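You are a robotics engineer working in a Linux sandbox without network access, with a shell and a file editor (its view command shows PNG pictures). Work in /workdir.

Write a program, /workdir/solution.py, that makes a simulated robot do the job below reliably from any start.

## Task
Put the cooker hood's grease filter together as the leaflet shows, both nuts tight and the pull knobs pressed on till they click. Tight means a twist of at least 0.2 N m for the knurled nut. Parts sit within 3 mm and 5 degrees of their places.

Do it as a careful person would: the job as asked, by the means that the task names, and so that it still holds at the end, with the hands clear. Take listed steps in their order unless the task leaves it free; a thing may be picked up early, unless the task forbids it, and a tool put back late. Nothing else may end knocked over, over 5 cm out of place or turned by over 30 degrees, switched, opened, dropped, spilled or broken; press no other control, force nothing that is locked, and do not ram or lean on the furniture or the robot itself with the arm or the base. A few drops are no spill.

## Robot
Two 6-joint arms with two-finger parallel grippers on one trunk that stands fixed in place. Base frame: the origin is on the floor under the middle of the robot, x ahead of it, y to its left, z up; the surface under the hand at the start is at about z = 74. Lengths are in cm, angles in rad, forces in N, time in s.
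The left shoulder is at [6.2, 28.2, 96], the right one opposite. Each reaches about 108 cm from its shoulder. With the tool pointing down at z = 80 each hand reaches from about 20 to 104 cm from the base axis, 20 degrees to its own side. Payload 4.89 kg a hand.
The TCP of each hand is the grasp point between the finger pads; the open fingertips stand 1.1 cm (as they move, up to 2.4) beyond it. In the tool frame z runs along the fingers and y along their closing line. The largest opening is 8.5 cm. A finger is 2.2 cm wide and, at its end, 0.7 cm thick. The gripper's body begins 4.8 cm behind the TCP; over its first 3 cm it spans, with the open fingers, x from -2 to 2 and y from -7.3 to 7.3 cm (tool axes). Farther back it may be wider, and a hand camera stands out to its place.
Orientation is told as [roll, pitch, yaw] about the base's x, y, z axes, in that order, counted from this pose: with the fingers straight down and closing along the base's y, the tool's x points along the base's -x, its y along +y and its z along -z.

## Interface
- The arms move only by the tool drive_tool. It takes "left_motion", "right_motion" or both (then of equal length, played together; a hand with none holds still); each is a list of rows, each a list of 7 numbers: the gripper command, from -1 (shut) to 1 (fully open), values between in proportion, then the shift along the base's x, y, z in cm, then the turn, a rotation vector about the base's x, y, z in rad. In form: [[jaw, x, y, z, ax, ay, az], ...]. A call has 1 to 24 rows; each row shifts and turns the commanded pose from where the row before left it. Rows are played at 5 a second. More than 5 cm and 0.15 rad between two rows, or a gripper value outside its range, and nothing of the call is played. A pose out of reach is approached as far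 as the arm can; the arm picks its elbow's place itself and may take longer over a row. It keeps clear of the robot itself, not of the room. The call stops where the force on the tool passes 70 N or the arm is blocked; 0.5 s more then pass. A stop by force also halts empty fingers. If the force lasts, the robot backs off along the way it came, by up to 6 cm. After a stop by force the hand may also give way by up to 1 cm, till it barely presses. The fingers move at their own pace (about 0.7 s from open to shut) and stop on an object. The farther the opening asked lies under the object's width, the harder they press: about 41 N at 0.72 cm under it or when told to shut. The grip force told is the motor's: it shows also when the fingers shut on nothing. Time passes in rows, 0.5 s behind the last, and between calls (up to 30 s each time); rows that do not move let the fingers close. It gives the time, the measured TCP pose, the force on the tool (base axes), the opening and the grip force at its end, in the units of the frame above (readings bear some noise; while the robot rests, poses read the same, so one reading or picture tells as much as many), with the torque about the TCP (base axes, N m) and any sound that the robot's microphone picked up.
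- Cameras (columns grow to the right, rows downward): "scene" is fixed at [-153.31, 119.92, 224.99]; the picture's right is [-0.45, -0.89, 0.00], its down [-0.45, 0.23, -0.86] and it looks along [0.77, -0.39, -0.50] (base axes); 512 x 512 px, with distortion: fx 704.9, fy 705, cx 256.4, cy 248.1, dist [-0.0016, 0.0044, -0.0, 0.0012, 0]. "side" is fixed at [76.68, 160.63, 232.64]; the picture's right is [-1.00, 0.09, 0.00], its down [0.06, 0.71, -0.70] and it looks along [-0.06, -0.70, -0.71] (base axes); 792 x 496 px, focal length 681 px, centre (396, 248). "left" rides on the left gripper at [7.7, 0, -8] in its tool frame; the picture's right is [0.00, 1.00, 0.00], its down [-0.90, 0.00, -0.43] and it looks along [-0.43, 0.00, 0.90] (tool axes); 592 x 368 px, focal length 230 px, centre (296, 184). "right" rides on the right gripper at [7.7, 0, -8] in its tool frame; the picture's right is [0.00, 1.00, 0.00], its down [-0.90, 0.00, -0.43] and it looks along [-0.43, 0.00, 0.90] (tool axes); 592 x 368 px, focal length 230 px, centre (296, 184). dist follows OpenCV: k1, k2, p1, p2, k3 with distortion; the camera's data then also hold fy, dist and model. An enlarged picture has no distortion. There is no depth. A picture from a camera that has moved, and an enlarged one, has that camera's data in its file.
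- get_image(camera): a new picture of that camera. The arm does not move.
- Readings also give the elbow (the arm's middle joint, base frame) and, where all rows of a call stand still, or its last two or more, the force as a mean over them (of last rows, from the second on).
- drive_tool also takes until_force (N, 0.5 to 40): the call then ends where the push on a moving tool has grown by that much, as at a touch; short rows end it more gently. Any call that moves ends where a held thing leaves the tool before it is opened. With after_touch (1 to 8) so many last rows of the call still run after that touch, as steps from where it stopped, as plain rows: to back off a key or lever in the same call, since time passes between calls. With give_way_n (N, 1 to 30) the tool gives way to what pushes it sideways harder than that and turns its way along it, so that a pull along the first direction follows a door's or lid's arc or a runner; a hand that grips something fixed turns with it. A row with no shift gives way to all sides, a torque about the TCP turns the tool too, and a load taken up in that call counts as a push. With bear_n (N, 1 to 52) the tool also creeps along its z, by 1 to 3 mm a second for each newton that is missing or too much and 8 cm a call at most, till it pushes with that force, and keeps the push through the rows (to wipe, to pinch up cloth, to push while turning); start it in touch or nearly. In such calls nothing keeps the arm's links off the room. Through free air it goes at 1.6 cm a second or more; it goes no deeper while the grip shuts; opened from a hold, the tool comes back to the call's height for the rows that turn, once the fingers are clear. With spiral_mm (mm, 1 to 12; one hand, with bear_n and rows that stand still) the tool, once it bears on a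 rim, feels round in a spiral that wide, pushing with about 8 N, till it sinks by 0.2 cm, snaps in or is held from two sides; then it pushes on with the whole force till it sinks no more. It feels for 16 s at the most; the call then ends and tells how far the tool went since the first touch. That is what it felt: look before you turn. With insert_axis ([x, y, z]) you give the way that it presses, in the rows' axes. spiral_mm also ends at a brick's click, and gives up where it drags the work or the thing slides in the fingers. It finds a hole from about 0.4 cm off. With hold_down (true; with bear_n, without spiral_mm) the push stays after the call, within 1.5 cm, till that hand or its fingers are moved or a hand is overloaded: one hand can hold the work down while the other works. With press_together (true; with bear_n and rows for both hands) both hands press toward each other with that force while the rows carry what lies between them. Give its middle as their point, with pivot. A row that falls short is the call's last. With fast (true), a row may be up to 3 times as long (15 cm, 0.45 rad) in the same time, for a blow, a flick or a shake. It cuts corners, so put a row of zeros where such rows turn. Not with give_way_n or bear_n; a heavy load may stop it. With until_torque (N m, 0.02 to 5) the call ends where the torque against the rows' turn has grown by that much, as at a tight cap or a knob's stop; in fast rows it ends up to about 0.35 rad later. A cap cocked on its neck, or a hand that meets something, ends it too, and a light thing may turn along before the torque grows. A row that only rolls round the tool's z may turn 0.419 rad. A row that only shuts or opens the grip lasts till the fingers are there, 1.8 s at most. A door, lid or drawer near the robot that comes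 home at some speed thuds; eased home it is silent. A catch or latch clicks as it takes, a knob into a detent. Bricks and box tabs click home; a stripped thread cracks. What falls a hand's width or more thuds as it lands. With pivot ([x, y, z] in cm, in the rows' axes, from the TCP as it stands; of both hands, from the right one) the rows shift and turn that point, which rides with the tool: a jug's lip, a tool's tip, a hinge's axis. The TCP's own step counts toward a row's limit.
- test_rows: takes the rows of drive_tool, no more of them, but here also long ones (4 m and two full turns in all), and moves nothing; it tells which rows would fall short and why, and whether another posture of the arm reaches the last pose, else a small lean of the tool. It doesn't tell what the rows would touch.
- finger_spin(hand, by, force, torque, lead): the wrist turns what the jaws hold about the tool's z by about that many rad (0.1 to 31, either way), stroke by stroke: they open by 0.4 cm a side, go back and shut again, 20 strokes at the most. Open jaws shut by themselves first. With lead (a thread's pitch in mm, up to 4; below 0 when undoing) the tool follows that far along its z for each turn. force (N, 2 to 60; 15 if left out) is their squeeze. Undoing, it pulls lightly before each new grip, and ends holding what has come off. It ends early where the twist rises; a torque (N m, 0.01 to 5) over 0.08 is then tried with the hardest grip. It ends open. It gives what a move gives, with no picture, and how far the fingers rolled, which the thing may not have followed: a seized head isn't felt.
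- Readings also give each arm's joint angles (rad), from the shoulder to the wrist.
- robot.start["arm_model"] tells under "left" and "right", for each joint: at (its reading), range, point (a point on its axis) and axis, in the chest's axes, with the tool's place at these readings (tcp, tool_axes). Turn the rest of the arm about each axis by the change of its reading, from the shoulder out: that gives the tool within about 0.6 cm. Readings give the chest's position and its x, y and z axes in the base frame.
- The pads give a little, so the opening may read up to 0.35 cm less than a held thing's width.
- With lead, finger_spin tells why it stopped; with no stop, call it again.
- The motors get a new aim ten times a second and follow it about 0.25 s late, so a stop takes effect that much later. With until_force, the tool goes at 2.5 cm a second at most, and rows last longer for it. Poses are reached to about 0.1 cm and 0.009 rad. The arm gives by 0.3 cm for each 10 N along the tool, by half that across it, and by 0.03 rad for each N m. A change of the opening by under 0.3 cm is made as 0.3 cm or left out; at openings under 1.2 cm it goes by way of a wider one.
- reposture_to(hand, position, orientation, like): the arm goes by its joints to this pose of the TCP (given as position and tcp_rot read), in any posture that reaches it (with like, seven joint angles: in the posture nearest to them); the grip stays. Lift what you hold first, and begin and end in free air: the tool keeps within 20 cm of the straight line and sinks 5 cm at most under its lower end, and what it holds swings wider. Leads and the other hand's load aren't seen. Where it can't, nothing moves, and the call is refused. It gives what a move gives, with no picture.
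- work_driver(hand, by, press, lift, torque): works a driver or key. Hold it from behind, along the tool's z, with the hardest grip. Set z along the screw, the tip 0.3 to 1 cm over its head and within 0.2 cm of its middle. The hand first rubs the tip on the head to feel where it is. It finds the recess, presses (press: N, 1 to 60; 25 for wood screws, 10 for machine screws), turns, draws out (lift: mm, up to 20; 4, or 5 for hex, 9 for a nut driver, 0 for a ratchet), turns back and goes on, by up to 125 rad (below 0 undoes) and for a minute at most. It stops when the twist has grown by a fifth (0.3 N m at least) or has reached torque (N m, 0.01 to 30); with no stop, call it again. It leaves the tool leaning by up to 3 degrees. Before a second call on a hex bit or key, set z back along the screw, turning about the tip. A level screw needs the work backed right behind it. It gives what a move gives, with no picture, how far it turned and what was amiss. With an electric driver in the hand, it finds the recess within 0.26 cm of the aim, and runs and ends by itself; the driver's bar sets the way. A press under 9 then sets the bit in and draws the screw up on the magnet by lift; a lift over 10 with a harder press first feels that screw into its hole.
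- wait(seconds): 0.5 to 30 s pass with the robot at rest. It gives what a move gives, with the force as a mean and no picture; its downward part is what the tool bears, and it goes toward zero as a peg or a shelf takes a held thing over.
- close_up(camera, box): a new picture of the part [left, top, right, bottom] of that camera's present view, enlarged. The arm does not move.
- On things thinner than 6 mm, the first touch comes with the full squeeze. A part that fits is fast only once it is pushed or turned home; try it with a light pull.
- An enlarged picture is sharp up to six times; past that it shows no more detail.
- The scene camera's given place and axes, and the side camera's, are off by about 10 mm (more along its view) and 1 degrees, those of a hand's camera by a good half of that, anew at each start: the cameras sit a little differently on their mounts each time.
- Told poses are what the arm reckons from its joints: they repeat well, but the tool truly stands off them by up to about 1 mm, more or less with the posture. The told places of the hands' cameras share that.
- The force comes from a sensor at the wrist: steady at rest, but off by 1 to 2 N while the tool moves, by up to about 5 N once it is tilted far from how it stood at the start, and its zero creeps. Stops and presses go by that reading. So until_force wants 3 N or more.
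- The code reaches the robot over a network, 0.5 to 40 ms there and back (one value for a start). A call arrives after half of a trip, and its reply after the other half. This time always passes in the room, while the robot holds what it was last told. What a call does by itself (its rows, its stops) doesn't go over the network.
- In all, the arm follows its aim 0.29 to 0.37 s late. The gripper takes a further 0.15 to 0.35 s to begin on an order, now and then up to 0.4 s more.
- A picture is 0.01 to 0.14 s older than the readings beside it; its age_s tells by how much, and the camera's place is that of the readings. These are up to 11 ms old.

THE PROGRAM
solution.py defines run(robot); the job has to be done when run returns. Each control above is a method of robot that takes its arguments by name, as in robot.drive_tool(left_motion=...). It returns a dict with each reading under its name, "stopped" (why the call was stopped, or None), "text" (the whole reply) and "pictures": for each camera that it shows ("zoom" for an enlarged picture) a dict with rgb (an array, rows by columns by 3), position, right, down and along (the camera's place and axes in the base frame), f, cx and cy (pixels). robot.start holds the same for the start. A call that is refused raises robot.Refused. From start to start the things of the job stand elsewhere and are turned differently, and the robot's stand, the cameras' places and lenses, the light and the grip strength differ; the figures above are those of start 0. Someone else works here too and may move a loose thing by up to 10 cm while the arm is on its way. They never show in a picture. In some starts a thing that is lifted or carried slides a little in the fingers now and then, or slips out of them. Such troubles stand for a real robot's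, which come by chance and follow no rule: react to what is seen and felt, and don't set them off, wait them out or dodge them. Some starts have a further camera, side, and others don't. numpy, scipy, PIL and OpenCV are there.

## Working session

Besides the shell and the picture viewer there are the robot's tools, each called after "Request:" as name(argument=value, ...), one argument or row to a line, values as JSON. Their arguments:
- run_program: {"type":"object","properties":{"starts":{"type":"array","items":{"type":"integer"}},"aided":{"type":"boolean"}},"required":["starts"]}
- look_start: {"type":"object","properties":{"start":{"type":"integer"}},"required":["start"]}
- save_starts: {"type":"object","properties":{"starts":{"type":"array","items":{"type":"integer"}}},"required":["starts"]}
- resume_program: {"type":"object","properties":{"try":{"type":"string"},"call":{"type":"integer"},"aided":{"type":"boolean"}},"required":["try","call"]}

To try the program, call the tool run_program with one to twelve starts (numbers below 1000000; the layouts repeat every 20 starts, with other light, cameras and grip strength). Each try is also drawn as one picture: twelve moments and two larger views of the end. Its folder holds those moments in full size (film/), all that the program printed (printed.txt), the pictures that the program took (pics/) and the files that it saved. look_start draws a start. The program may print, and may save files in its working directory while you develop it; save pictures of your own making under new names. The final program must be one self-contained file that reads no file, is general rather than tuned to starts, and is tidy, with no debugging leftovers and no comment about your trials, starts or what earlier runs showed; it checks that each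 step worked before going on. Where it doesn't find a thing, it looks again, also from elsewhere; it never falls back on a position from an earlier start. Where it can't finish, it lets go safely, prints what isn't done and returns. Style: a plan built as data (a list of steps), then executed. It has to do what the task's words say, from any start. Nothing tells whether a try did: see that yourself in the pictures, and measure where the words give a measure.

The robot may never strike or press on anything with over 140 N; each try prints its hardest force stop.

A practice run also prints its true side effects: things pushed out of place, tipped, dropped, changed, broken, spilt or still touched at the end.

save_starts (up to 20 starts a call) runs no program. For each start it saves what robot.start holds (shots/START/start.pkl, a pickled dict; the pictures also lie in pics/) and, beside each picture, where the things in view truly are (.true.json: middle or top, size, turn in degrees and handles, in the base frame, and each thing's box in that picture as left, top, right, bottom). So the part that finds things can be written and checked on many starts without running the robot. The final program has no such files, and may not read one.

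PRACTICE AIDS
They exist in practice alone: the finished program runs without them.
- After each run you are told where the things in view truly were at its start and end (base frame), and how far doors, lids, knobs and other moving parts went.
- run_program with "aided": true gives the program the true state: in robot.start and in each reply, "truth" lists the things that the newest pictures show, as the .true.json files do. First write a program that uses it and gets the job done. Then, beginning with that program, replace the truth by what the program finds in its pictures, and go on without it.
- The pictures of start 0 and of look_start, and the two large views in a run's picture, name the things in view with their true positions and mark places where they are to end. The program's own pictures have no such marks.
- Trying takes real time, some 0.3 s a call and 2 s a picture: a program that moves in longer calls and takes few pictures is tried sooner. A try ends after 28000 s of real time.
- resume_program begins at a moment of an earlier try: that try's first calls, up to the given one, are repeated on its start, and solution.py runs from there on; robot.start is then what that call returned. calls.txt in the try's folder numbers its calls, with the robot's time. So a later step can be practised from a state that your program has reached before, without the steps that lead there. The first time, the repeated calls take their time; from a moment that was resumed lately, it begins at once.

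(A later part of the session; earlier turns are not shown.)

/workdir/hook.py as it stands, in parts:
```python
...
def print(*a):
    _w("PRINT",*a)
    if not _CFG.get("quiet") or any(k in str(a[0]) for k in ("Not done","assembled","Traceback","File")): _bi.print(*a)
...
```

Request:
run_program(
  starts=[122,130,132,135,120,124,125,128],
  aided=false,
)

```text
start 122: the program ran to its end; ended at 1237 s after 590 calls; force stops 0; side effects: none; picture: runs/034_start122/film.png
truly, at the start (base frame, cm): filter frame middle [69.3, 6.6, 76.4], turned -83.0 degrees; grease trough middle [61.7, 26.8, 74.7], turned -92.0 degrees; grease trough middle [61.0, 32.5, 74.7], turned -90.0 degrees; grease trough middle [58.3, 41.3, 74.7], turned -122.0 degrees; grease trough middle [77.8, 25.7, 74.7], turned -94.0 degrees; grease trough middle [75.8, 39.1, 74.7], turned -137.0 degrees; grease trough middle [80.3, 52.6, 74.7], turned 115.0 degrees; baffle middle [62.9, -13.4, 74.7], turned -85.0 degrees; baffle middle [68.5, -21.4, 74.7], turned -82.0 degrees; baffle middle [63.8, -31.6, 74.7], turned -60.0 degrees; baffle middle [90.0, -11.0, 74.7], turned 176.0 degrees; baffle middle [82.9, -21.4, 74.7], turned -179.0 degrees; clamp bar middle [53.6, 6.1, 75.0], turned 97.0 degrees; knurled nut middle [78.4, -32.6, 74.7], turned 93.0 degrees; pull knob middle [86.2, 16.0, 75.4], turned 83.0 degrees; knurled nut middle [89.0, -25.3, 74.7], turned 153.0 degrees
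truly, at the end (base frame, cm): filter frame middle [69.4, 6.6, 76.4], turned -83.0 degrees; grease trough middle [68.8, 12.6, 75.1], turned -83.0 degrees; grease trough middle [69.3, 8.6, 75.1], turned -83.0 degrees; grease trough middle [70.2, 0.6, 75.1], turned -83.0 degrees; grease trough middle [68.2, 16.6, 75.1], turned -83.0 degrees; grease trough middle [69.7, 4.6, 75.1], turned -83.0 degrees; grease trough middle [70.6, -3.4, 75.1], turned 97.0 degrees; baffle middle [70.4, -1.3, 75.8], turned -83.0 degrees; baffle middle [69.4, 6.6, 75.8], turned -83.0 degrees; baffle middle [68.5, 14.5, 75.8], turned -83.0 degrees; baffle middle [69.9, 2.6, 75.8], turned 97.0 degrees; baffle middle [69.0, 10.6, 75.8], turned -83.0 degrees; clamp bar middle [69.4, 6.6, 77.5], turned 97.0 degrees; knurled nut middle [67.8, 20.0, 78.2], turned -17.0 degrees; pull knob middle [70.1, 0.6, 78.9], turned 89.0 degrees; knurled nut middle [71.0, -6.8, 78.2], turned 152.0 degrees
The filter is assembled.

start 130: the program ran to its end; ended at 1408 s after 741 calls; force stops 0; side effects: none; picture: runs/034_start130/film.png
truly, at the start (base frame, cm): filter frame middle [72.9, -8.3, 76.4], turned -87.0 degrees; grease trough middle [70.5, 27.9, 74.7], turned -109.0 degrees; grease trough middle [52.6, -9.2, 74.7], turned 178.0 degrees; grease trough middle [59.5, 40.9, 74.7], turned 161.0 degrees; grease trough middle [79.6, 11.4, 74.7], turned -98.0 degrees; grease trough middle [58.8, 14.3, 74.7], turned 125.0 degrees; grease trough middle [89.3, 28.3, 74.7], turned 151.0 degrees; baffle middle [59.8, -29.7, 74.7], turned -72.0 degrees; baffle middle [60.7, -37.5, 74.7], turned -87.0 degrees; baffle middle [60.4, -43.4, 74.7], turned -94.0 degrees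; baffle middle [77.6, -28.6, 74.7], turned -78.0 degrees; baffle middle [76.0, -42.2, 74.7], turned -8.0 degrees; clamp bar middle [57.8, -8.0, 75.0], turned -88.0 degrees; knurled nut middle [82.5, -42.7, 74.7], turned 148.0 degrees; pull knob middle [59.6, 26.2, 75.4], turned 27.0 degrees; knurled nut middle [74.8, -58.0, 74.7], turned 23.0 degrees
truly, at the end (base frame, cm): filter frame middle [72.7, -8.1, 76.4], turned -87.0 degrees; grease trough middle [72.9, -10.1, 75.1], turned -87.0 degrees; grease trough middle [72.3, 2.0, 75.1], turned 93.0 degrees; grease trough middle [73.3, -18.1, 75.1], turned 93.0 degrees; grease trough middle [72.5, -2.1, 75.1], turned -87.0 degrees; grease trough middle [72.6, -6.0, 75.1], turned 93.0 degrees; grease trough middle [73.1, -14.1, 75.1], turned 93.0 degrees; baffle middle [72.9, -12.1, 75.8], turned -87.0 degrees; baffle middle [72.7, -8.2, 75.8], turned -87.0 degrees; baffle middle [72.3, -0.2, 75.8], turned -87.0 degrees; baffle middle [73.1, -16.1, 75.8], turned -87.0 degrees; baffle middle [72.5, -4.2, 75.8], turned -87.0 degrees; clamp bar middle [72.6, -8.2, 77.5], turned -87.0 degrees; knurled nut middle [73.4, -21.6, 78.2], turned 115.0 degrees; pull knob middle [72.4, -2.2, 78.9], turned 31.0 degrees; knurled nut middle [72.1, 5.4, 78.2], turned -159.0 degrees
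trough at -6: the trough slipped out of the fingers
second nut tight: the nut slipped out of the fingers
The filter is assembled.

start 132: the program ran to its end; ended at 1158 s after 547 calls; force stops 0; side effects: none; picture: runs/034_start132/film.png
truly, at the start (base frame, cm): filter frame middle [71.0, 0.3, 76.4], turned -86.0 degrees; grease trough middle [61.7, 21.2, 74.7], turned -92.0 degrees; grease trough middle [66.9, 39.5, 74.7], turned 91.0 degrees; grease trough middle [58.9, 31.2, 74.7], turned 122.0 degrees; grease trough middle [77.7, 21.1, 74.7], turned -105.0 degrees; grease trough middle [78.6, 28.4, 74.7], turned -94.0 degrees; grease trough middle [76.2, 34.4, 74.7], turned -94.0 degrees; baffle middle [61.3, -20.6, 74.7], turned -71.0 degrees; baffle middle [60.5, -27.5, 74.7], turned -90.0 degrees; baffle middle [73.0, -37.5, 74.7], turned 79.0 degrees; baffle middle [82.0, -19.4, 74.7], turned -85.0 degrees; baffle middle [89.9, -27.4, 74.7], turned 78.0 degrees; clamp bar middle [55.2, 1.2, 75.0], turned -100.0 degrees; knurled nut middle [84.5, -7.2, 74.7], turned 56.0 degrees; pull knob middle [74.5, 46.0, 75.4], turned 129.0 degrees; knurled nut middle [86.1, -36.1, 74.7], turned -140.0 degrees
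truly, at the end (base frame, cm): filter frame middle [71.0, 0.5, 76.4], turned -86.0 degrees; grease trough middle [70.6, 6.4, 75.1], turned -86.0 degrees; grease trough middle [71.7, -9.6, 75.1], turned 94.0 degrees; grease trough middle [71.1, -1.6, 75.1], turned 94.0 degrees; grease trough middle [70.2, 10.5, 75.1], turned -86.0 degrees; grease trough middle [70.8, 2.4, 75.1], turned -86.0 degrees; grease trough middle [71.5, -5.6, 75.1], turned -86.0 degrees; baffle middle [71.2, -3.6, 75.8], turned -86.0 degrees; baffle middle [71.0, 0.4, 75.8], turned -86.0 degrees; baffle middle [70.4, 8.5, 75.8], turned 94.0 degrees; baffle middle [71.6, -7.6, 75.8], turned -86.0 degrees; baffle middle [70.7, 4.4, 75.8], turned 94.0 degrees; clamp bar middle [70.9, 0.5, 77.5], turned -86.0 degrees; knurled nut middle [71.9, -13.0, 78.2], turned 64.0 degrees; pull knob middle [71.3, -5.5, 78.9], turned 133.0 degrees; knurled nut middle [70.0, 13.9, 78.2], turned 113.0 degrees
The filter is assembled.

start 135: the program ran to its end; ended at 1976 s after 1239 calls; force stops 0; side effects: none; picture: runs/034_start135/film.png
truly, at the start (base frame, cm): filter frame middle [76.5, -9.4, 76.4], turned 91.0 degrees; grease trough middle [56.2, 33.7, 74.7], turned -139.0 degrees; grease trough middle [82.8, 21.0, 74.7], turned -155.0 degrees; grease trough middle [85.8, 43.4, 74.7], turned -83.0 degrees; grease trough middle [78.4, 9.5, 74.7], turned -100.0 degrees; grease trough middle [71.4, 43.2, 74.7], turned -138.0 degrees; grease trough middle [62.0, 15.2, 74.7], turned 97.0 degrees; baffle middle [64.9, -29.4, 74.7], turned -106.0 degrees; baffle middle [60.2, -36.3, 74.7], turned -91.0 degrees; baffle middle [55.5, -50.7, 74.7], turned 6.0 degrees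; baffle middle [77.7, -37.4, 74.7], turned -4.0 degrees; baffle middle [93.4, -44.0, 74.7], turned 168.0 degrees; clamp bar middle [56.5, -4.9, 75.0], turned -100.0 degrees; knurled nut middle [83.0, -28.5, 74.7], turned -20.0 degrees; pull knob middle [90.6, 30.3, 75.4], turned 17.0 degrees; knurled nut middle [72.9, -55.8, 74.7], turned 140.0 degrees
truly, at the end (base frame, cm): filter frame middle [76.5, -9.6, 76.4], turned 91.0 degrees; grease trough middle [76.6, -11.6, 75.1], turned -89.0 degrees; grease trough middle [76.5, -7.7, 75.1], turned -89.0 degrees; grease trough middle [76.7, -19.6, 75.1], turned -89.0 degrees; grease trough middle [76.4, 0.4, 75.1], turned -89.0 degrees; grease trough middle [76.7, -15.7, 75.1], turned -89.0 degrees; grease trough middle [76.4, -3.6, 75.1], turned 91.0 degrees; baffle middle [76.7, -17.7, 75.8], turned -89.0 degrees; baffle middle [76.5, -9.7, 75.8], turned -89.0 degrees; baffle middle [76.4, -1.7, 75.8], turned 91.0 degrees; baffle middle [76.6, -13.6, 75.8], turned 91.0 degrees; baffle middle [76.5, -5.6, 75.8], turned 91.0 degrees; clamp bar middle [76.4, -9.7, 77.5], turned -89.0 degrees; knurled nut middle [76.8, -23.1, 78.2], turned -55.0 degrees; pull knob middle [76.3, -3.7, 78.9], turned 18.0 degrees; knurled nut middle [76.3, 3.9, 78.2], turned 20.0 degrees
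trough at -2: the trough is not where it was
baffle at -8: the baffle slipped out of the fingers
baffle at -4: the baffle slipped out of the fingers
baffle at -4: the right hand does not reach so far
baffle at +0: the baffle slipped out of the fingers
baffle at +0: the baffle slipped out of the fingers
The filter is assembled.

start 120: the program ran to its end; ended at 1377 s after 725 calls; force stops 0; side effects: none; picture: runs/034_start120/film.png
truly, at the start (base frame, cm): filter frame middle [72.6, 5.0, 76.4], turned -90.0 degrees; grease trough middle [62.2, 24.6, 74.7], turned -97.0 degrees; grease trough middle [54.8, 37.7, 74.7], turned 12.0 degrees; grease trough middle [66.0, 42.6, 74.7], turned 129.0 degrees; grease trough middle [79.8, 24.4, 74.7], turned -89.0 degrees; grease trough middle [81.4, 35.2, 74.7], turned -87.0 degrees; grease trough middle [66.1, 54.6, 74.7], turned -109.0 degrees; baffle middle [70.5, -20.7, 74.7], turned -169.0 degrees; baffle middle [71.9, -41.9, 74.7], turned -32.0 degrees; baffle middle [62.5, -30.1, 74.7], turned 174.0 degrees; baffle middle [85.6, -8.0, 74.7], turned 170.0 degrees; baffle middle [82.2, -29.1, 74.7], turned -10.0 degrees; clamp bar middle [58.4, -4.9, 75.0], turned -89.0 degrees; knurled nut middle [92.6, -12.1, 74.7], turned 148.0 degrees; pull knob middle [86.3, 17.0, 75.4], turned -85.0 degrees; knurled nut middle [89.0, -37.4, 74.7], turned -46.0 degrees
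truly, at the end (base frame, cm): filter frame middle [72.5, 5.2, 76.4], turned -90.0 degrees; grease trough middle [72.5, 11.3, 75.1], turned -90.0 degrees; grease trough middle [72.5, 3.2, 75.1], turned 90.0 degrees; grease trough middle [72.5, -0.8, 75.1], turned 90.0 degrees; grease trough middle [72.6, 15.3, 75.1], turned -90.0 degrees; grease trough middle [72.6, 7.3, 75.1], turned -90.0 degrees; grease trough middle [72.5, -4.7, 75.1], turned -90.0 degrees; baffle middle [72.5, 1.3, 75.8], turned -90.0 degrees; baffle middle [72.6, 13.2, 75.8], turned -90.0 degrees; baffle middle [72.6, 9.3, 75.8], turned 90.0 degrees; baffle middle [72.5, -2.8, 75.8], turned 90.0 degrees; baffle middle [72.6, 5.2, 75.8], turned -90.0 degrees; clamp bar middle [72.4, 5.3, 77.5], turned -90.0 degrees; knurled nut middle [72.6, 18.7, 78.2], turned 48.0 degrees; pull knob middle [72.4, -0.7, 78.9], turned -85.0 degrees; knurled nut middle [72.5, -8.3, 78.2], turned -83.0 degrees
trough at +6: the trough is not where it was
The filter is assembled.

start 124: the program ran to its end; ended at 1224 s after 614 calls; force stops 0; side effects: none; picture: runs/034_start124/film.png
truly, at the start (base frame, cm): filter frame middle [61.7, -5.8, 76.4], turned -98.0 degrees; grease trough middle [53.9, 17.4, 74.7], turned -84.0 degrees; grease trough middle [49.8, 23.9, 74.7], turned -98.0 degrees; grease trough middle [54.7, 33.3, 74.7], turned 85.0 degrees; grease trough middle [72.8, 36.4, 74.7], turned 180.0 degrees; grease trough middle [76.6, 24.0, 74.7], turned 104.0 degrees; grease trough middle [73.3, 15.2, 74.7], turned 90.0 degrees; baffle middle [49.0, -25.3, 74.7], turned -88.0 degrees; baffle middle [55.6, -44.8, 74.7], turned 164.0 degrees; baffle middle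 [45.9, -45.6, 74.7], turned 16.0 degrees; baffle middle [67.4, -25.5, 74.7], turned -83.0 degrees; baffle middle [67.9, -32.2, 74.7], turned -99.0 degrees; clamp bar middle [45.0, -3.0, 75.0], turned -84.0 degrees; knurled nut middle [62.4, -42.2, 74.7], turned 96.0 degrees; pull knob middle [42.3, 33.2, 75.4], turned -4.0 degrees; knurled nut middle [81.4, -35.0, 74.7], turned -112.0 degrees
truly, at the end (base frame, cm): filter frame middle [61.7, -6.2, 76.4], turned -98.0 degrees; grease trough middle [63.2, 3.8, 75.1], turned -98.0 degrees; grease trough middle [62.0, -4.2, 75.1], turned -98.0 degrees; grease trough middle [60.9, -12.1, 75.1], turned 82.0 degrees; grease trough middle [60.3, -16.1, 75.1], turned 82.0 degrees; grease trough middle [61.5, -8.2, 75.1], turned 82.0 degrees; grease trough middle [62.5, -0.2, 75.1], turned 82.0 degrees; baffle middle [61.1, -10.2, 75.8], turned -98.0 degrees; baffle middle [62.3, -2.2, 75.8], turned 82.0 degrees; baffle middle [62.8, 1.7, 75.8], turned 82.0 degrees; baffle middle [60.5, -14.1, 75.8], turned -98.0 degrees; baffle middle [61.7, -6.2, 75.8], turned -98.0 degrees; clamp bar middle [61.6, -6.2, 77.5], turned -98.0 degrees; knurled nut middle [63.6, 7.2, 78.2], turned -27.0 degrees; pull knob middle [60.8, -12.2, 78.9], turned -11.0 degrees; knurled nut middle [59.8, -19.5, 78.2], turned -143.0 degrees
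trough at +10: the trough is not where it was
The filter is assembled.

start 125: the program ran to its end; ended at 1265 s after 628 calls; force stops 0; side effects: none; picture: runs/034_start125/film.png
truly, at the start (base frame, cm): filter frame middle [69.1, 12.6, 76.4], turned 87.0 degrees; grease trough middle [56.0, 31.8, 74.7], turned 93.0 degrees; grease trough middle [58.9, 37.1, 74.7], turned -95.0 degrees; grease trough middle [56.5, 49.0, 74.7], turned 53.0 degrees; grease trough middle [73.5, 31.0, 74.7], turned -90.0 degrees; grease trough middle [83.5, 38.8, 74.7], turned -121.0 degrees; grease trough middle [84.4, 50.7, 74.7], turned 104.0 degrees; baffle middle [55.5, -11.0, 74.7], turned -90.0 degrees; baffle middle [53.9, -18.4, 74.7], turned 68.0 degrees; baffle middle [54.6, -33.4, 74.7], turned -99.0 degrees; baffle middle [75.6, -13.7, 74.7], turned -101.0 degrees; baffle middle [67.5, -28.1, 74.7], turned 166.0 degrees; clamp bar middle [49.6, 6.6, 75.0], turned 79.0 degrees; knurled nut middle [82.6, -28.3, 74.7], turned 102.0 degrees; pull knob middle [60.3, 60.9, 75.4], turned 73.0 degrees; knurled nut middle [81.2, -6.0, 74.7], turned 36.0 degrees
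truly, at the end (base frame, cm): filter frame middle [69.3, 12.7, 76.4], turned 86.0 degrees; grease trough middle [69.7, 18.6, 75.1], turned 86.0 degrees; grease trough middle [69.5, 14.6, 75.1], turned -94.0 degrees; grease trough middle [68.8, 6.7, 75.1], turned 86.0 degrees; grease trough middle [70.1, 22.6, 75.1], turned -95.0 degrees; grease trough middle [69.2, 10.7, 75.1], turned -94.0 degrees; grease trough middle [68.6, 2.7, 75.1], turned 86.0 degrees; baffle middle [69.0, 8.6, 75.8], turned -94.0 degrees; baffle middle [69.2, 12.7, 75.8], turned 86.0 degrees; baffle middle [69.9, 20.6, 75.8], turned -94.0 degrees; baffle middle [68.6, 4.6, 75.8], turned -94.0 degrees; baffle middle [69.5, 16.7, 75.8], turned 86.0 degrees; clamp bar middle [69.2, 12.7, 77.5], turned 86.0 degrees; knurled nut middle [70.3, 26.1, 78.2], turned -5.0 degrees; pull knob middle [69.6, 18.7, 78.9], turned 69.0 degrees; knurled nut middle [68.2, -0.8, 78.2], turned 3.0 degrees
The filter is assembled.

start 128: the program ran to its end; ended at 1384 s after 722 calls; force stops 0; side effects: none; picture: runs/034_start128/film.png
truly, at the start (base frame, cm): filter frame middle [67.2, -5.4, 76.4], turned -92.0 degrees; grease trough middle [47.5, -1.4, 74.7], turned 17.0 degrees; grease trough middle [53.0, 14.4, 74.7], turned -93.0 degrees; grease trough middle [65.2, 26.8, 74.7], turned 28.0 degrees; grease trough middle [77.9, 15.7, 74.7], turned 88.0 degrees; grease trough middle [87.4, 28.6, 74.7], turned -137.0 degrees; grease trough middle [63.2, 41.7, 74.7], turned -64.0 degrees; baffle middle [63.6, -28.5, 74.7], turned -95.0 degrees; baffle middle [52.4, -34.0, 74.7], turned 87.0 degrees; baffle middle [55.4, -40.3, 74.7], turned -88.0 degrees; baffle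 middle [79.8, -25.4, 74.7], turned 2.0 degrees; baffle middle [54.7, -50.0, 74.7], turned 113.0 degrees; clamp bar middle [53.5, -5.0, 75.0], turned -90.0 degrees; knurled nut middle [91.5, -38.1, 74.7], turned -92.0 degrees; pull knob middle [73.6, 29.0, 75.4], turned -137.0 degrees; knurled nut middle [74.1, -39.5, 74.7], turned 76.0 degrees
truly, at the end (base frame, cm): filter frame middle [67.2, -5.3, 76.4], turned -93.0 degrees; grease trough middle [67.8, 4.7, 75.1], turned 87.0 degrees; grease trough middle [67.4, -3.3, 75.1], turned -93.0 degrees; grease trough middle [67.1, -7.4, 75.1], turned 88.0 degrees; grease trough middle [67.5, 0.7, 75.1], turned 87.0 degrees; grease trough middle [67.0, -11.4, 75.1], turned -93.0 degrees; grease trough middle [66.8, -15.4, 75.1], turned -93.0 degrees; baffle middle [66.8, -13.4, 75.8], turned -93.0 degrees; baffle middle [67.2, -5.4, 75.8], turned 87.0 degrees; baffle middle [67.4, -1.4, 75.8], turned -93.0 degrees; baffle middle [67.1, -9.4, 75.8], turned 87.0 degrees; baffle middle [67.6, 2.7, 75.8], turned 87.0 degrees; clamp bar middle [67.2, -5.3, 77.5], turned -93.0 degrees; knurled nut middle [67.8, 8.1, 78.2], turned 150.0 degrees; pull knob middle [66.9, -11.3, 78.9], turned -140.0 degrees; knurled nut middle [66.6, -18.8, 78.2], turned 65.0 degrees
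trough at +6: the trough slipped out of the fingers
trough at +2: the trough is not where it was
The filter is assembled.
```

```bash
cd /workdir; cmp solution.py tmp/final_v6.py && echo same; ls runs/034_start135 runs/034_start135/film; python3 - <<'EOF'
import cv2,numpy as np,glob
ims=[]
for s in (122,130,132,135,120,124,125,128):
    f=sorted(glob.glob(f'/workdir/runs/034_start{s}/film/*.png'))[-1]; a=cv2.imread(f); print(f,a.shape)
    h,w=a.shape[:2]; a=a[int(h*.25):int(h*.6),int(w*.28):int(w*.72)]; a=cv2.resize(a,(450,360),interpolation=cv2.INTER_CUBIC); cv2.putText(a,str(s),(4,16),0,0.55,(0,255,255),1); ims.append(a)
cv2.imwrite('/workdir/tmp/m.png',np.vstack([np.hstack(ims[:4]),np.hstack(ims[4:])]))
EOF
```

```text
same
runs/034_start135:
calls.txt
film
film.png
pics
printed.txt
solution.py

runs/034_start135/film:
00_0s.png
01_53s.png
02_103s.png
03_167s.png
04_265s.png
05_401s.png
06_622s.png
07_816s.png
08_1008s.png
09_1250s.png
10_1611s.png
11_1976s.png
/workdir/runs/034_start122/film/11_1237s.png (400, 640, 3)
/workdir/runs/034_start130/film/11_1408s.png (400, 640, 3)
/workdir/runs/034_start132/film/11_1158s.png (400, 640, 3)
/workdir/runs/034_start135/film/11_1976s.png (400, 640, 3)
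/workdir/runs/034_start120/film/11_1377s.png (400, 640, 3)
/workdir/runs/034_start124/film/11_1224s.png (400, 640, 3)
/workdir/runs/034_start125/film/11_1265s.png (400, 640, 3)
/workdir/runs/034_start128/film/11_1384s.png (400, 640, 3)
```

View /workdir/tmp/m.png

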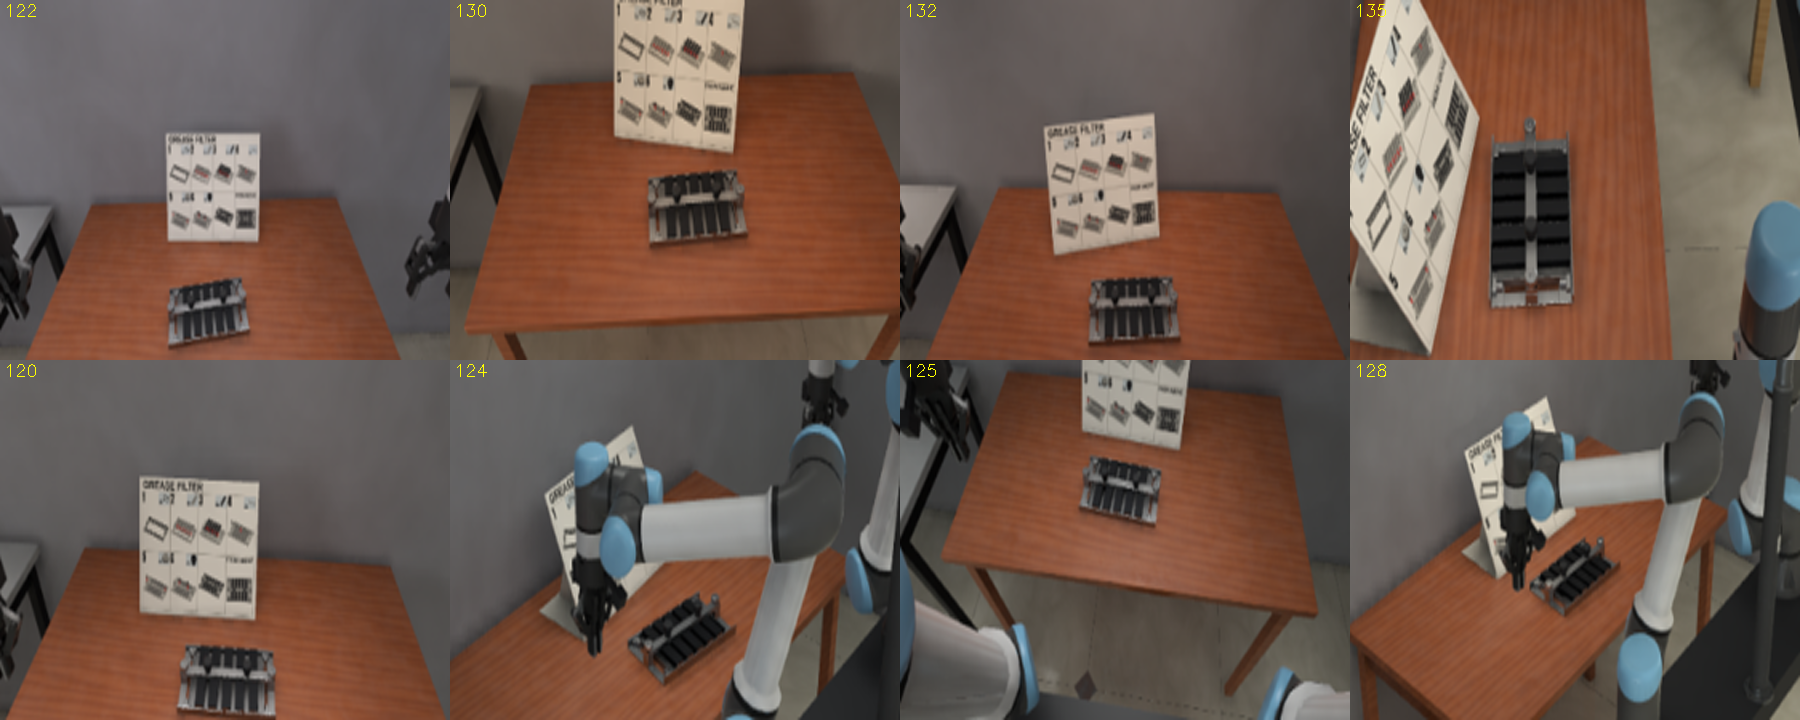

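Request:
run_program(
  starts=[131,133,134,136,138,137],
  aided=false,
)

```text
start 131: the program ran to its end; ended at 1405 s after 767 calls; force stops 2, the hardest at 159 N; side effects: none; picture: runs/035_start131/film.png
truly, at the start (base frame, cm): filter frame middle [68.9, 6.6, 76.4], turned -98.0 degrees; grease trough middle [54.0, 28.0, 74.7], turned 94.0 degrees; grease trough middle [59.8, 39.2, 74.7], turned 150.0 degrees; grease trough middle [48.8, 48.2, 74.7], turned -167.0 degrees; grease trough middle [82.6, 34.3, 74.7], turned 90.0 degrees; grease trough middle [68.6, 55.3, 74.7], turned -109.0 degrees; grease trough middle [84.6, 46.1, 74.7], turned 164.0 degrees; baffle middle [55.3, -14.7, 74.7], turned -87.0 degrees; baffle middle [65.8, -43.3, 74.7], turned -75.0 degrees; baffle middle [57.0, -31.1, 74.7], turned -96.0 degrees; baffle middle [76.6, -20.3, 74.7], turned -70.0 degrees; baffle middle [56.1, -24.0, 74.7], turned 76.0 degrees; clamp bar middle [55.2, 7.5, 75.0], turned -89.0 degrees; knurled nut middle [75.4, -35.6, 74.7], turned 22.0 degrees; pull knob middle [67.9, 27.3, 75.4], turned 53.0 degrees; knurled nut middle [77.9, -30.0, 74.7], turned 173.0 degrees
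truly, at the end (base frame, cm): filter frame middle [68.8, 6.4, 76.4], turned -99.0 degrees; grease trough middle [70.4, 16.3, 75.1], turned 81.0 degrees; grease trough middle [69.2, 8.3, 75.1], turned 81.0 degrees; grease trough middle [67.9, 0.4, 75.1], turned -99.0 degrees; grease trough middle [69.7, 12.3, 75.1], turned 81.0 degrees; grease trough middle [67.3, -3.5, 75.1], turned -99.0 degrees; grease trough middle [68.5, 4.4, 75.1], turned 81.0 degrees; baffle middle [67.5, -1.6, 75.8], turned -99.0 degrees; baffle middle [70.0, 14.3, 75.8], turned -99.0 degrees; baffle middle [69.4, 10.3, 75.8], turned -99.0 degrees; baffle middle [68.2, 2.4, 75.8], turned -98.0 degrees; baffle middle [68.8, 6.4, 75.8], turned 81.0 degrees; clamp bar middle [68.7, 6.4, 77.5], turned -99.0 degrees; knurled nut middle [70.8, 19.7, 78.2], turned -108.0 degrees; pull knob middle [67.8, 0.4, 78.9], turned 44.0 degrees; knurled nut middle [66.7, -7.0, 78.2], turned 153.0 degrees
second nut tight: the nut slipped out of the fingers
second nut tight: the right hand was stopped in row 17 (right hand): the force on the tool passed its limit at 144 N (the readings are from after the stop); the commanded pose is now the measured one
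the right hand was stopped in row 10 (right hand): the force on the tool passed its limit at 159 N (the readings are from after the stop); the commanded pose is now the measured one
The filter is assembled.

start 133: the program ran to its end; ended at 1622 s after 891 calls; force stops 0; side effects: none; picture: runs/035_start133/film.png
truly, at the start (base frame, cm): filter frame middle [73.4, 2.5, 76.4], turned 97.0 degrees; grease trough middle [58.1, 24.6, 74.7], turned -70.0 degrees; grease trough middle [58.4, 32.9, 74.7], turned -78.0 degrees; grease trough middle [61.0, 39.0, 74.7], turned -90.0 degrees; grease trough middle [76.3, 26.9, 74.7], turned -101.0 degrees; grease trough middle [74.9, 50.1, 74.7], turned 81.0 degrees; grease trough middle [90.9, 39.8, 74.7], turned 162.0 degrees; baffle middle [93.4, -29.8, 74.7], turned 111.0 degrees; baffle middle [66.9, -42.2, 74.7], turned 105.0 degrees; baffle middle [64.1, -23.9, 74.7], turned -173.0 degrees; baffle middle [82.0, -17.5, 74.7], turned -90.0 degrees; baffle middle [79.5, -22.5, 74.7], turned -90.0 degrees; clamp bar middle [55.9, 2.9, 75.0], turned 97.0 degrees; knurled nut middle [53.4, -21.3, 74.7], turned 131.0 degrees; pull knob middle [61.0, 45.4, 75.4], turned -31.0 degrees; knurled nut middle [79.7, -37.0, 74.7], turned 167.0 degrees
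truly, at the end (base frame, cm): filter frame middle [73.4, 2.5, 76.4], turned 97.0 degrees; grease trough middle [72.7, 8.5, 75.1], turned 97.0 degrees; grease trough middle [74.6, -7.5, 75.1], turned -83.0 degrees; grease trough middle [73.2, 4.4, 75.1], turned -83.0 degrees; grease trough middle [72.3, 12.5, 75.1], turned -83.0 degrees; grease trough middle [74.1, -3.5, 75.1], turned 97.0 degrees; grease trough middle [73.6, 0.5, 75.1], turned 97.0 degrees; baffle middle [73.0, 6.4, 75.8], turned 96.0 degrees; baffle middle [72.5, 10.4, 75.8], turned 96.0 degrees; baffle middle [73.4, 2.4, 75.8], turned -83.0 degrees; baffle middle [74.2, -5.6, 75.8], turned -83.0 degrees; baffle middle [73.9, -1.6, 75.8], turned -83.0 degrees; clamp bar middle [73.4, 2.4, 77.5], turned 96.0 degrees; knurled nut middle [74.9, -10.9, 78.2], turned 101.0 degrees; pull knob middle [72.7, 8.4, 78.9], turned -25.0 degrees; knurled nut middle [71.9, 15.9, 78.2], turned 66.0 degrees
trough at +6: the trough slipped out of the fingers
trough at +2: the trough slipped out of the fingers
trough at +2: the trough slipped out of the fingers
The filter is assembled.

start 134: the program ran to its end; ended at 1173 s after 544 calls; force stops 0; side effects: none; picture: runs/035_start134/film.png
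truly, at the start (base frame, cm): filter frame middle [61.4, -4.5, 76.4], turned -88.0 degrees; grease trough middle [73.9, -0.4, 74.7], turned 4.0 degrees; grease trough middle [52.3, 22.2, 74.7], turned -95.0 degrees; grease trough middle [55.6, 40.3, 74.7], turned 91.0 degrees; grease trough middle [79.6, -4.1, 74.7], turned -180.0 degrees; grease trough middle [72.5, 15.9, 74.7], turned -83.0 degrees; grease trough middle [68.7, 23.4, 74.7], turned -94.0 degrees; baffle middle [52.3, -46.4, 74.7], turned 82.0 degrees; baffle middle [53.2, -32.6, 74.7], turned -77.0 degrees; baffle middle [53.0, -39.1, 74.7], turned -91.0 degrees; baffle middle [78.6, -24.1, 74.7], turned 82.0 degrees; baffle middle [74.8, -45.8, 74.7], turned -155.0 degrees; clamp bar middle [45.7, -7.5, 75.0], turned 85.0 degrees; knurled nut middle [74.7, -14.1, 74.7], turned -47.0 degrees; pull knob middle [50.9, 33.0, 75.4], turned -85.0 degrees; knurled nut middle [56.9, -25.4, 74.7], turned -168.0 degrees
truly, at the end (base frame, cm): filter frame middle [61.5, -4.1, 76.4], turned -88.0 degrees; grease trough middle [61.2, 5.9, 75.1], turned 92.0 degrees; grease trough middle [61.6, -6.1, 75.1], turned -88.0 degrees; grease trough middle [61.8, -14.2, 75.1], turned 92.0 degrees; grease trough middle [61.3, 1.9, 75.1], turned -88.0 degrees; grease trough middle [61.5, -2.1, 75.1], turned -88.0 degrees; grease trough middle [61.8, -10.2, 75.1], turned -88.0 degrees; baffle middle [61.4, -0.2, 75.8], turned 92.0 degrees; baffle middle [61.6, -8.2, 75.8], turned -88.0 degrees; baffle middle [61.5, -4.2, 75.8], turned -88.0 degrees; baffle middle [61.7, -12.2, 75.8], turned 92.0 degrees; baffle middle [61.2, 3.9, 75.8], turned -88.0 degrees; clamp bar middle [61.4, -4.1, 77.5], turned 92.0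 degrees; knurled nut middle [61.9, -17.6, 78.2], turned -82.0 degrees; pull knob middle [61.3, 1.8, 78.9], turned -84.0 degrees; knurled nut middle [61.1, 9.4, 78.2], turned 76.0 degrees
The filter is assembled.

start 136: the program ran to its end; ended at 1139 s after 534 calls; force stops 0; side effects: none; picture: runs/035_start136/film.png
truly, at the start (base frame, cm): filter frame middle [66.0, -12.9, 76.4], turned -94.0 degrees; grease trough middle [60.2, 10.0, 74.7], turned -93.0 degrees; grease trough middle [61.3, 18.1, 74.7], turned -94.0 degrees; grease trough middle [61.5, 39.4, 74.7], turned -25.0 degrees; grease trough middle [79.7, 13.1, 74.7], turned -117.0 degrees; grease trough middle [89.2, 22.2, 74.7], turned -83.0 degrees; grease trough middle [75.9, 36.9, 74.7], turned -87.0 degrees; baffle middle [53.2, -31.4, 74.7], turned -93.0 degrees; baffle middle [54.1, -39.5, 74.7], turned -75.0 degrees; baffle middle [94.1, -40.9, 74.7], turned -52.0 degrees; baffle middle [74.6, -44.8, 74.7], turned -103.0 degrees; baffle middle [80.7, -6.3, 74.7], turned -11.0 degrees; clamp bar middle [49.0, -7.0, 75.0], turned -85.0 degrees; knurled nut middle [53.8, -56.6, 74.7], turned 89.0 degrees; pull knob middle [48.1, 19.8, 75.4], turned -44.0 degrees; knurled nut middle [61.4, -50.4, 74.7], turned 94.0 degrees
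truly, at the end (base frame, cm): filter frame middle [66.1, -12.9, 76.4], turned -94.0 degrees; grease trough middle [66.9, -2.9, 75.1], turned -94.0 degrees; grease trough middle [66.3, -10.9, 75.1], turned -94.0 degrees; grease trough middle [65.4, -22.9, 75.1], turned -94.0 degrees; grease trough middle [66.6, -6.9, 75.1], turned -94.0 degrees; grease trough middle [66.0, -14.9, 75.1], turned -94.0 degrees; grease trough middle [65.8, -18.9, 75.1], turned -94.0 degrees; baffle middle [65.8, -16.9, 75.8], turned -94.0 degrees; baffle middle [66.1, -12.9, 75.8], turned -94.0 degrees; baffle middle [66.6, -4.9, 75.8], turned -94.0 degrees; baffle middle [66.4, -8.9, 75.8], turned -94.0 degrees; baffle middle [65.5, -20.9, 75.8], turned -94.0 degrees; clamp bar middle [66.1, -12.8, 77.5], turned -94.0 degrees; knurled nut middle [67.1, 0.6, 78.2], turned -43.0 degrees; pull knob middle [65.6, -18.8, 78.9], turned -49.0 degrees; knurled nut middle [65.2, -26.4, 78.2], turned 92.0 degrees
The filter is assembled.

start 138: the program ran to its end; ended at 1142 s after 540 calls; force stops 0; side effects: none; picture: runs/035_start138/film.png
truly, at the start (base frame, cm): filter frame middle [59.1, 5.4, 76.4], turned -88.0 degrees; grease trough middle [41.1, 22.1, 74.7], turned -45.0 degrees; grease trough middle [46.0, 32.5, 74.7], turned -90.0 degrees; grease trough middle [43.3, 50.9, 74.7], turned -59.0 degrees; grease trough middle [69.8, 24.5, 74.7], turned -92.0 degrees; grease trough middle [63.4, 34.4, 74.7], turned 118.0 degrees; grease trough middle [56.2, 49.3, 74.7], turned 6.0 degrees; baffle middle [48.8, -42.3, 74.7], turned -71.0 degrees; baffle middle [78.2, -39.8, 74.7], turned 114.0 degrees; baffle middle [49.3, -22.2, 74.7], turned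 -30.0 degrees; baffle middle [67.5, -15.5, 74.7], turned -107.0 degrees; baffle middle [64.5, -22.5, 74.7], turned -90.0 degrees; clamp bar middle [36.8, -2.2, 75.0], turned -84.0 degrees; knurled nut middle [59.9, -32.7, 74.7], turned -51.0 degrees; pull knob middle [46.5, 42.4, 75.4], turned 100.0 degrees; knurled nut middle [64.7, -27.3, 74.7], turned -10.0 degrees
truly, at the end (base frame, cm): filter frame middle [59.1, 5.6, 76.4], turned -88.0 degrees; grease trough middle [59.0, 11.6, 75.1], turned -88.0 degrees; grease trough middle [59.2, 3.6, 75.1], turned -88.0 degrees; grease trough middle [59.4, -4.3, 75.1], turned -88.0 degrees; grease trough middle [58.8, 15.6, 75.1], turned -88.0 degrees; grease trough middle [59.1, 7.6, 75.1], turned 92.0 degrees; grease trough middle [59.2, -0.4, 75.1], turned 92.0 degrees; baffle middle [58.9, 9.6, 75.8], turned -88.0 degrees; baffle middle [58.8, 13.6, 75.8], turned 91.0 degrees; baffle middle [59.0, 5.7, 75.8], turned -88.0 degrees; baffle middle [59.3, -2.3, 75.8], turned -88.0 degrees; baffle middle [59.2, 1.6, 75.8], turned -89.0 degrees; clamp bar middle [59.0, 5.6, 77.5], turned -88.0 degrees; knurled nut middle [58.7, 19.1, 78.2], turned -159.0 degrees; pull knob middle [58.8, 11.6, 78.9], turned 102.0 degrees; knurled nut middle [59.5, -7.9, 78.2], turned -122.0 degrees
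The filter is assembled.

start 137: the program ran to its end; ended at 1587 s after 1016 calls; force stops 0; side effects: none; picture: runs/035_start137/film.png
truly, at the start (base frame, cm): filter frame middle [84.5, -6.7, 76.4], turned -82.0 degrees; grease trough middle [66.3, 12.4, 74.7], turned -91.0 degrees; grease trough middle [67.0, 22.7, 74.7], turned -93.0 degrees; grease trough middle [59.3, 36.0, 74.7], turned -2.0 degrees; grease trough middle [70.4, 33.8, 74.7], turned -174.0 degrees; grease trough middle [91.8, 37.5, 74.7], turned -100.0 degrees; grease trough middle [85.6, 20.2, 74.7], turned 141.0 degrees; baffle middle [65.8, -28.0, 74.7], turned -88.0 degrees; baffle middle [68.4, -10.8, 74.7], turned -2.0 degrees; baffle middle [71.5, -53.7, 74.7], turned 122.0 degrees; baffle middle [85.2, -26.2, 74.7], turned -83.0 degrees; baffle middle [72.4, -37.0, 74.7], turned -79.0 degrees; clamp bar middle [60.1, -7.7, 75.0], turned -103.0 degrees; knurled nut middle [85.6, -37.7, 74.7], turned 68.0 degrees; pull knob middle [64.8, 37.6, 75.4], turned -138.0 degrees; knurled nut middle [106.7, -31.5, 74.7], turned 150.0 degrees
truly, at the end (base frame, cm): filter frame middle [84.5, -6.6, 76.4], turned -82.0 degrees; grease trough middle [83.2, 3.3, 75.1], turned -82.0 degrees; grease trough middle [84.2, -4.6, 75.1], turned -83.0 degrees; grease trough middle [85.8, -16.6, 75.1], turned -82.0 degrees; grease trough middle [84.8, -8.6, 75.1], turned -83.0 degrees; grease trough middle [85.2, -12.5, 75.1], turned -82.0 degrees; grease trough middle [83.7, -0.7, 75.1], turned 98.0 degrees; baffle middle [84.4, -6.6, 75.8], turned -82.0 degrees; baffle middle [85.4, -14.5, 75.8], turned -83.0 degrees; baffle middle [83.4, 1.4, 75.8], turned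 98.0 degrees; baffle middle [84.9, -10.5, 75.8], turned -83.0 degrees; baffle middle [83.9, -2.6, 75.8], turned -82.0 degrees; clamp bar middle [84.4, -6.7, 77.5], turned -83.0 degrees; knurled nut middle [86.2, -20.0, 78.2], turned 62.0 degrees; pull knob middle [83.6, -0.7, 78.9], turned -131.0 degrees; knurled nut middle [82.7, 6.8, 78.2], turned 37.0 degrees
trough at +6: the trough is not where it was
The filter is assembled.
```

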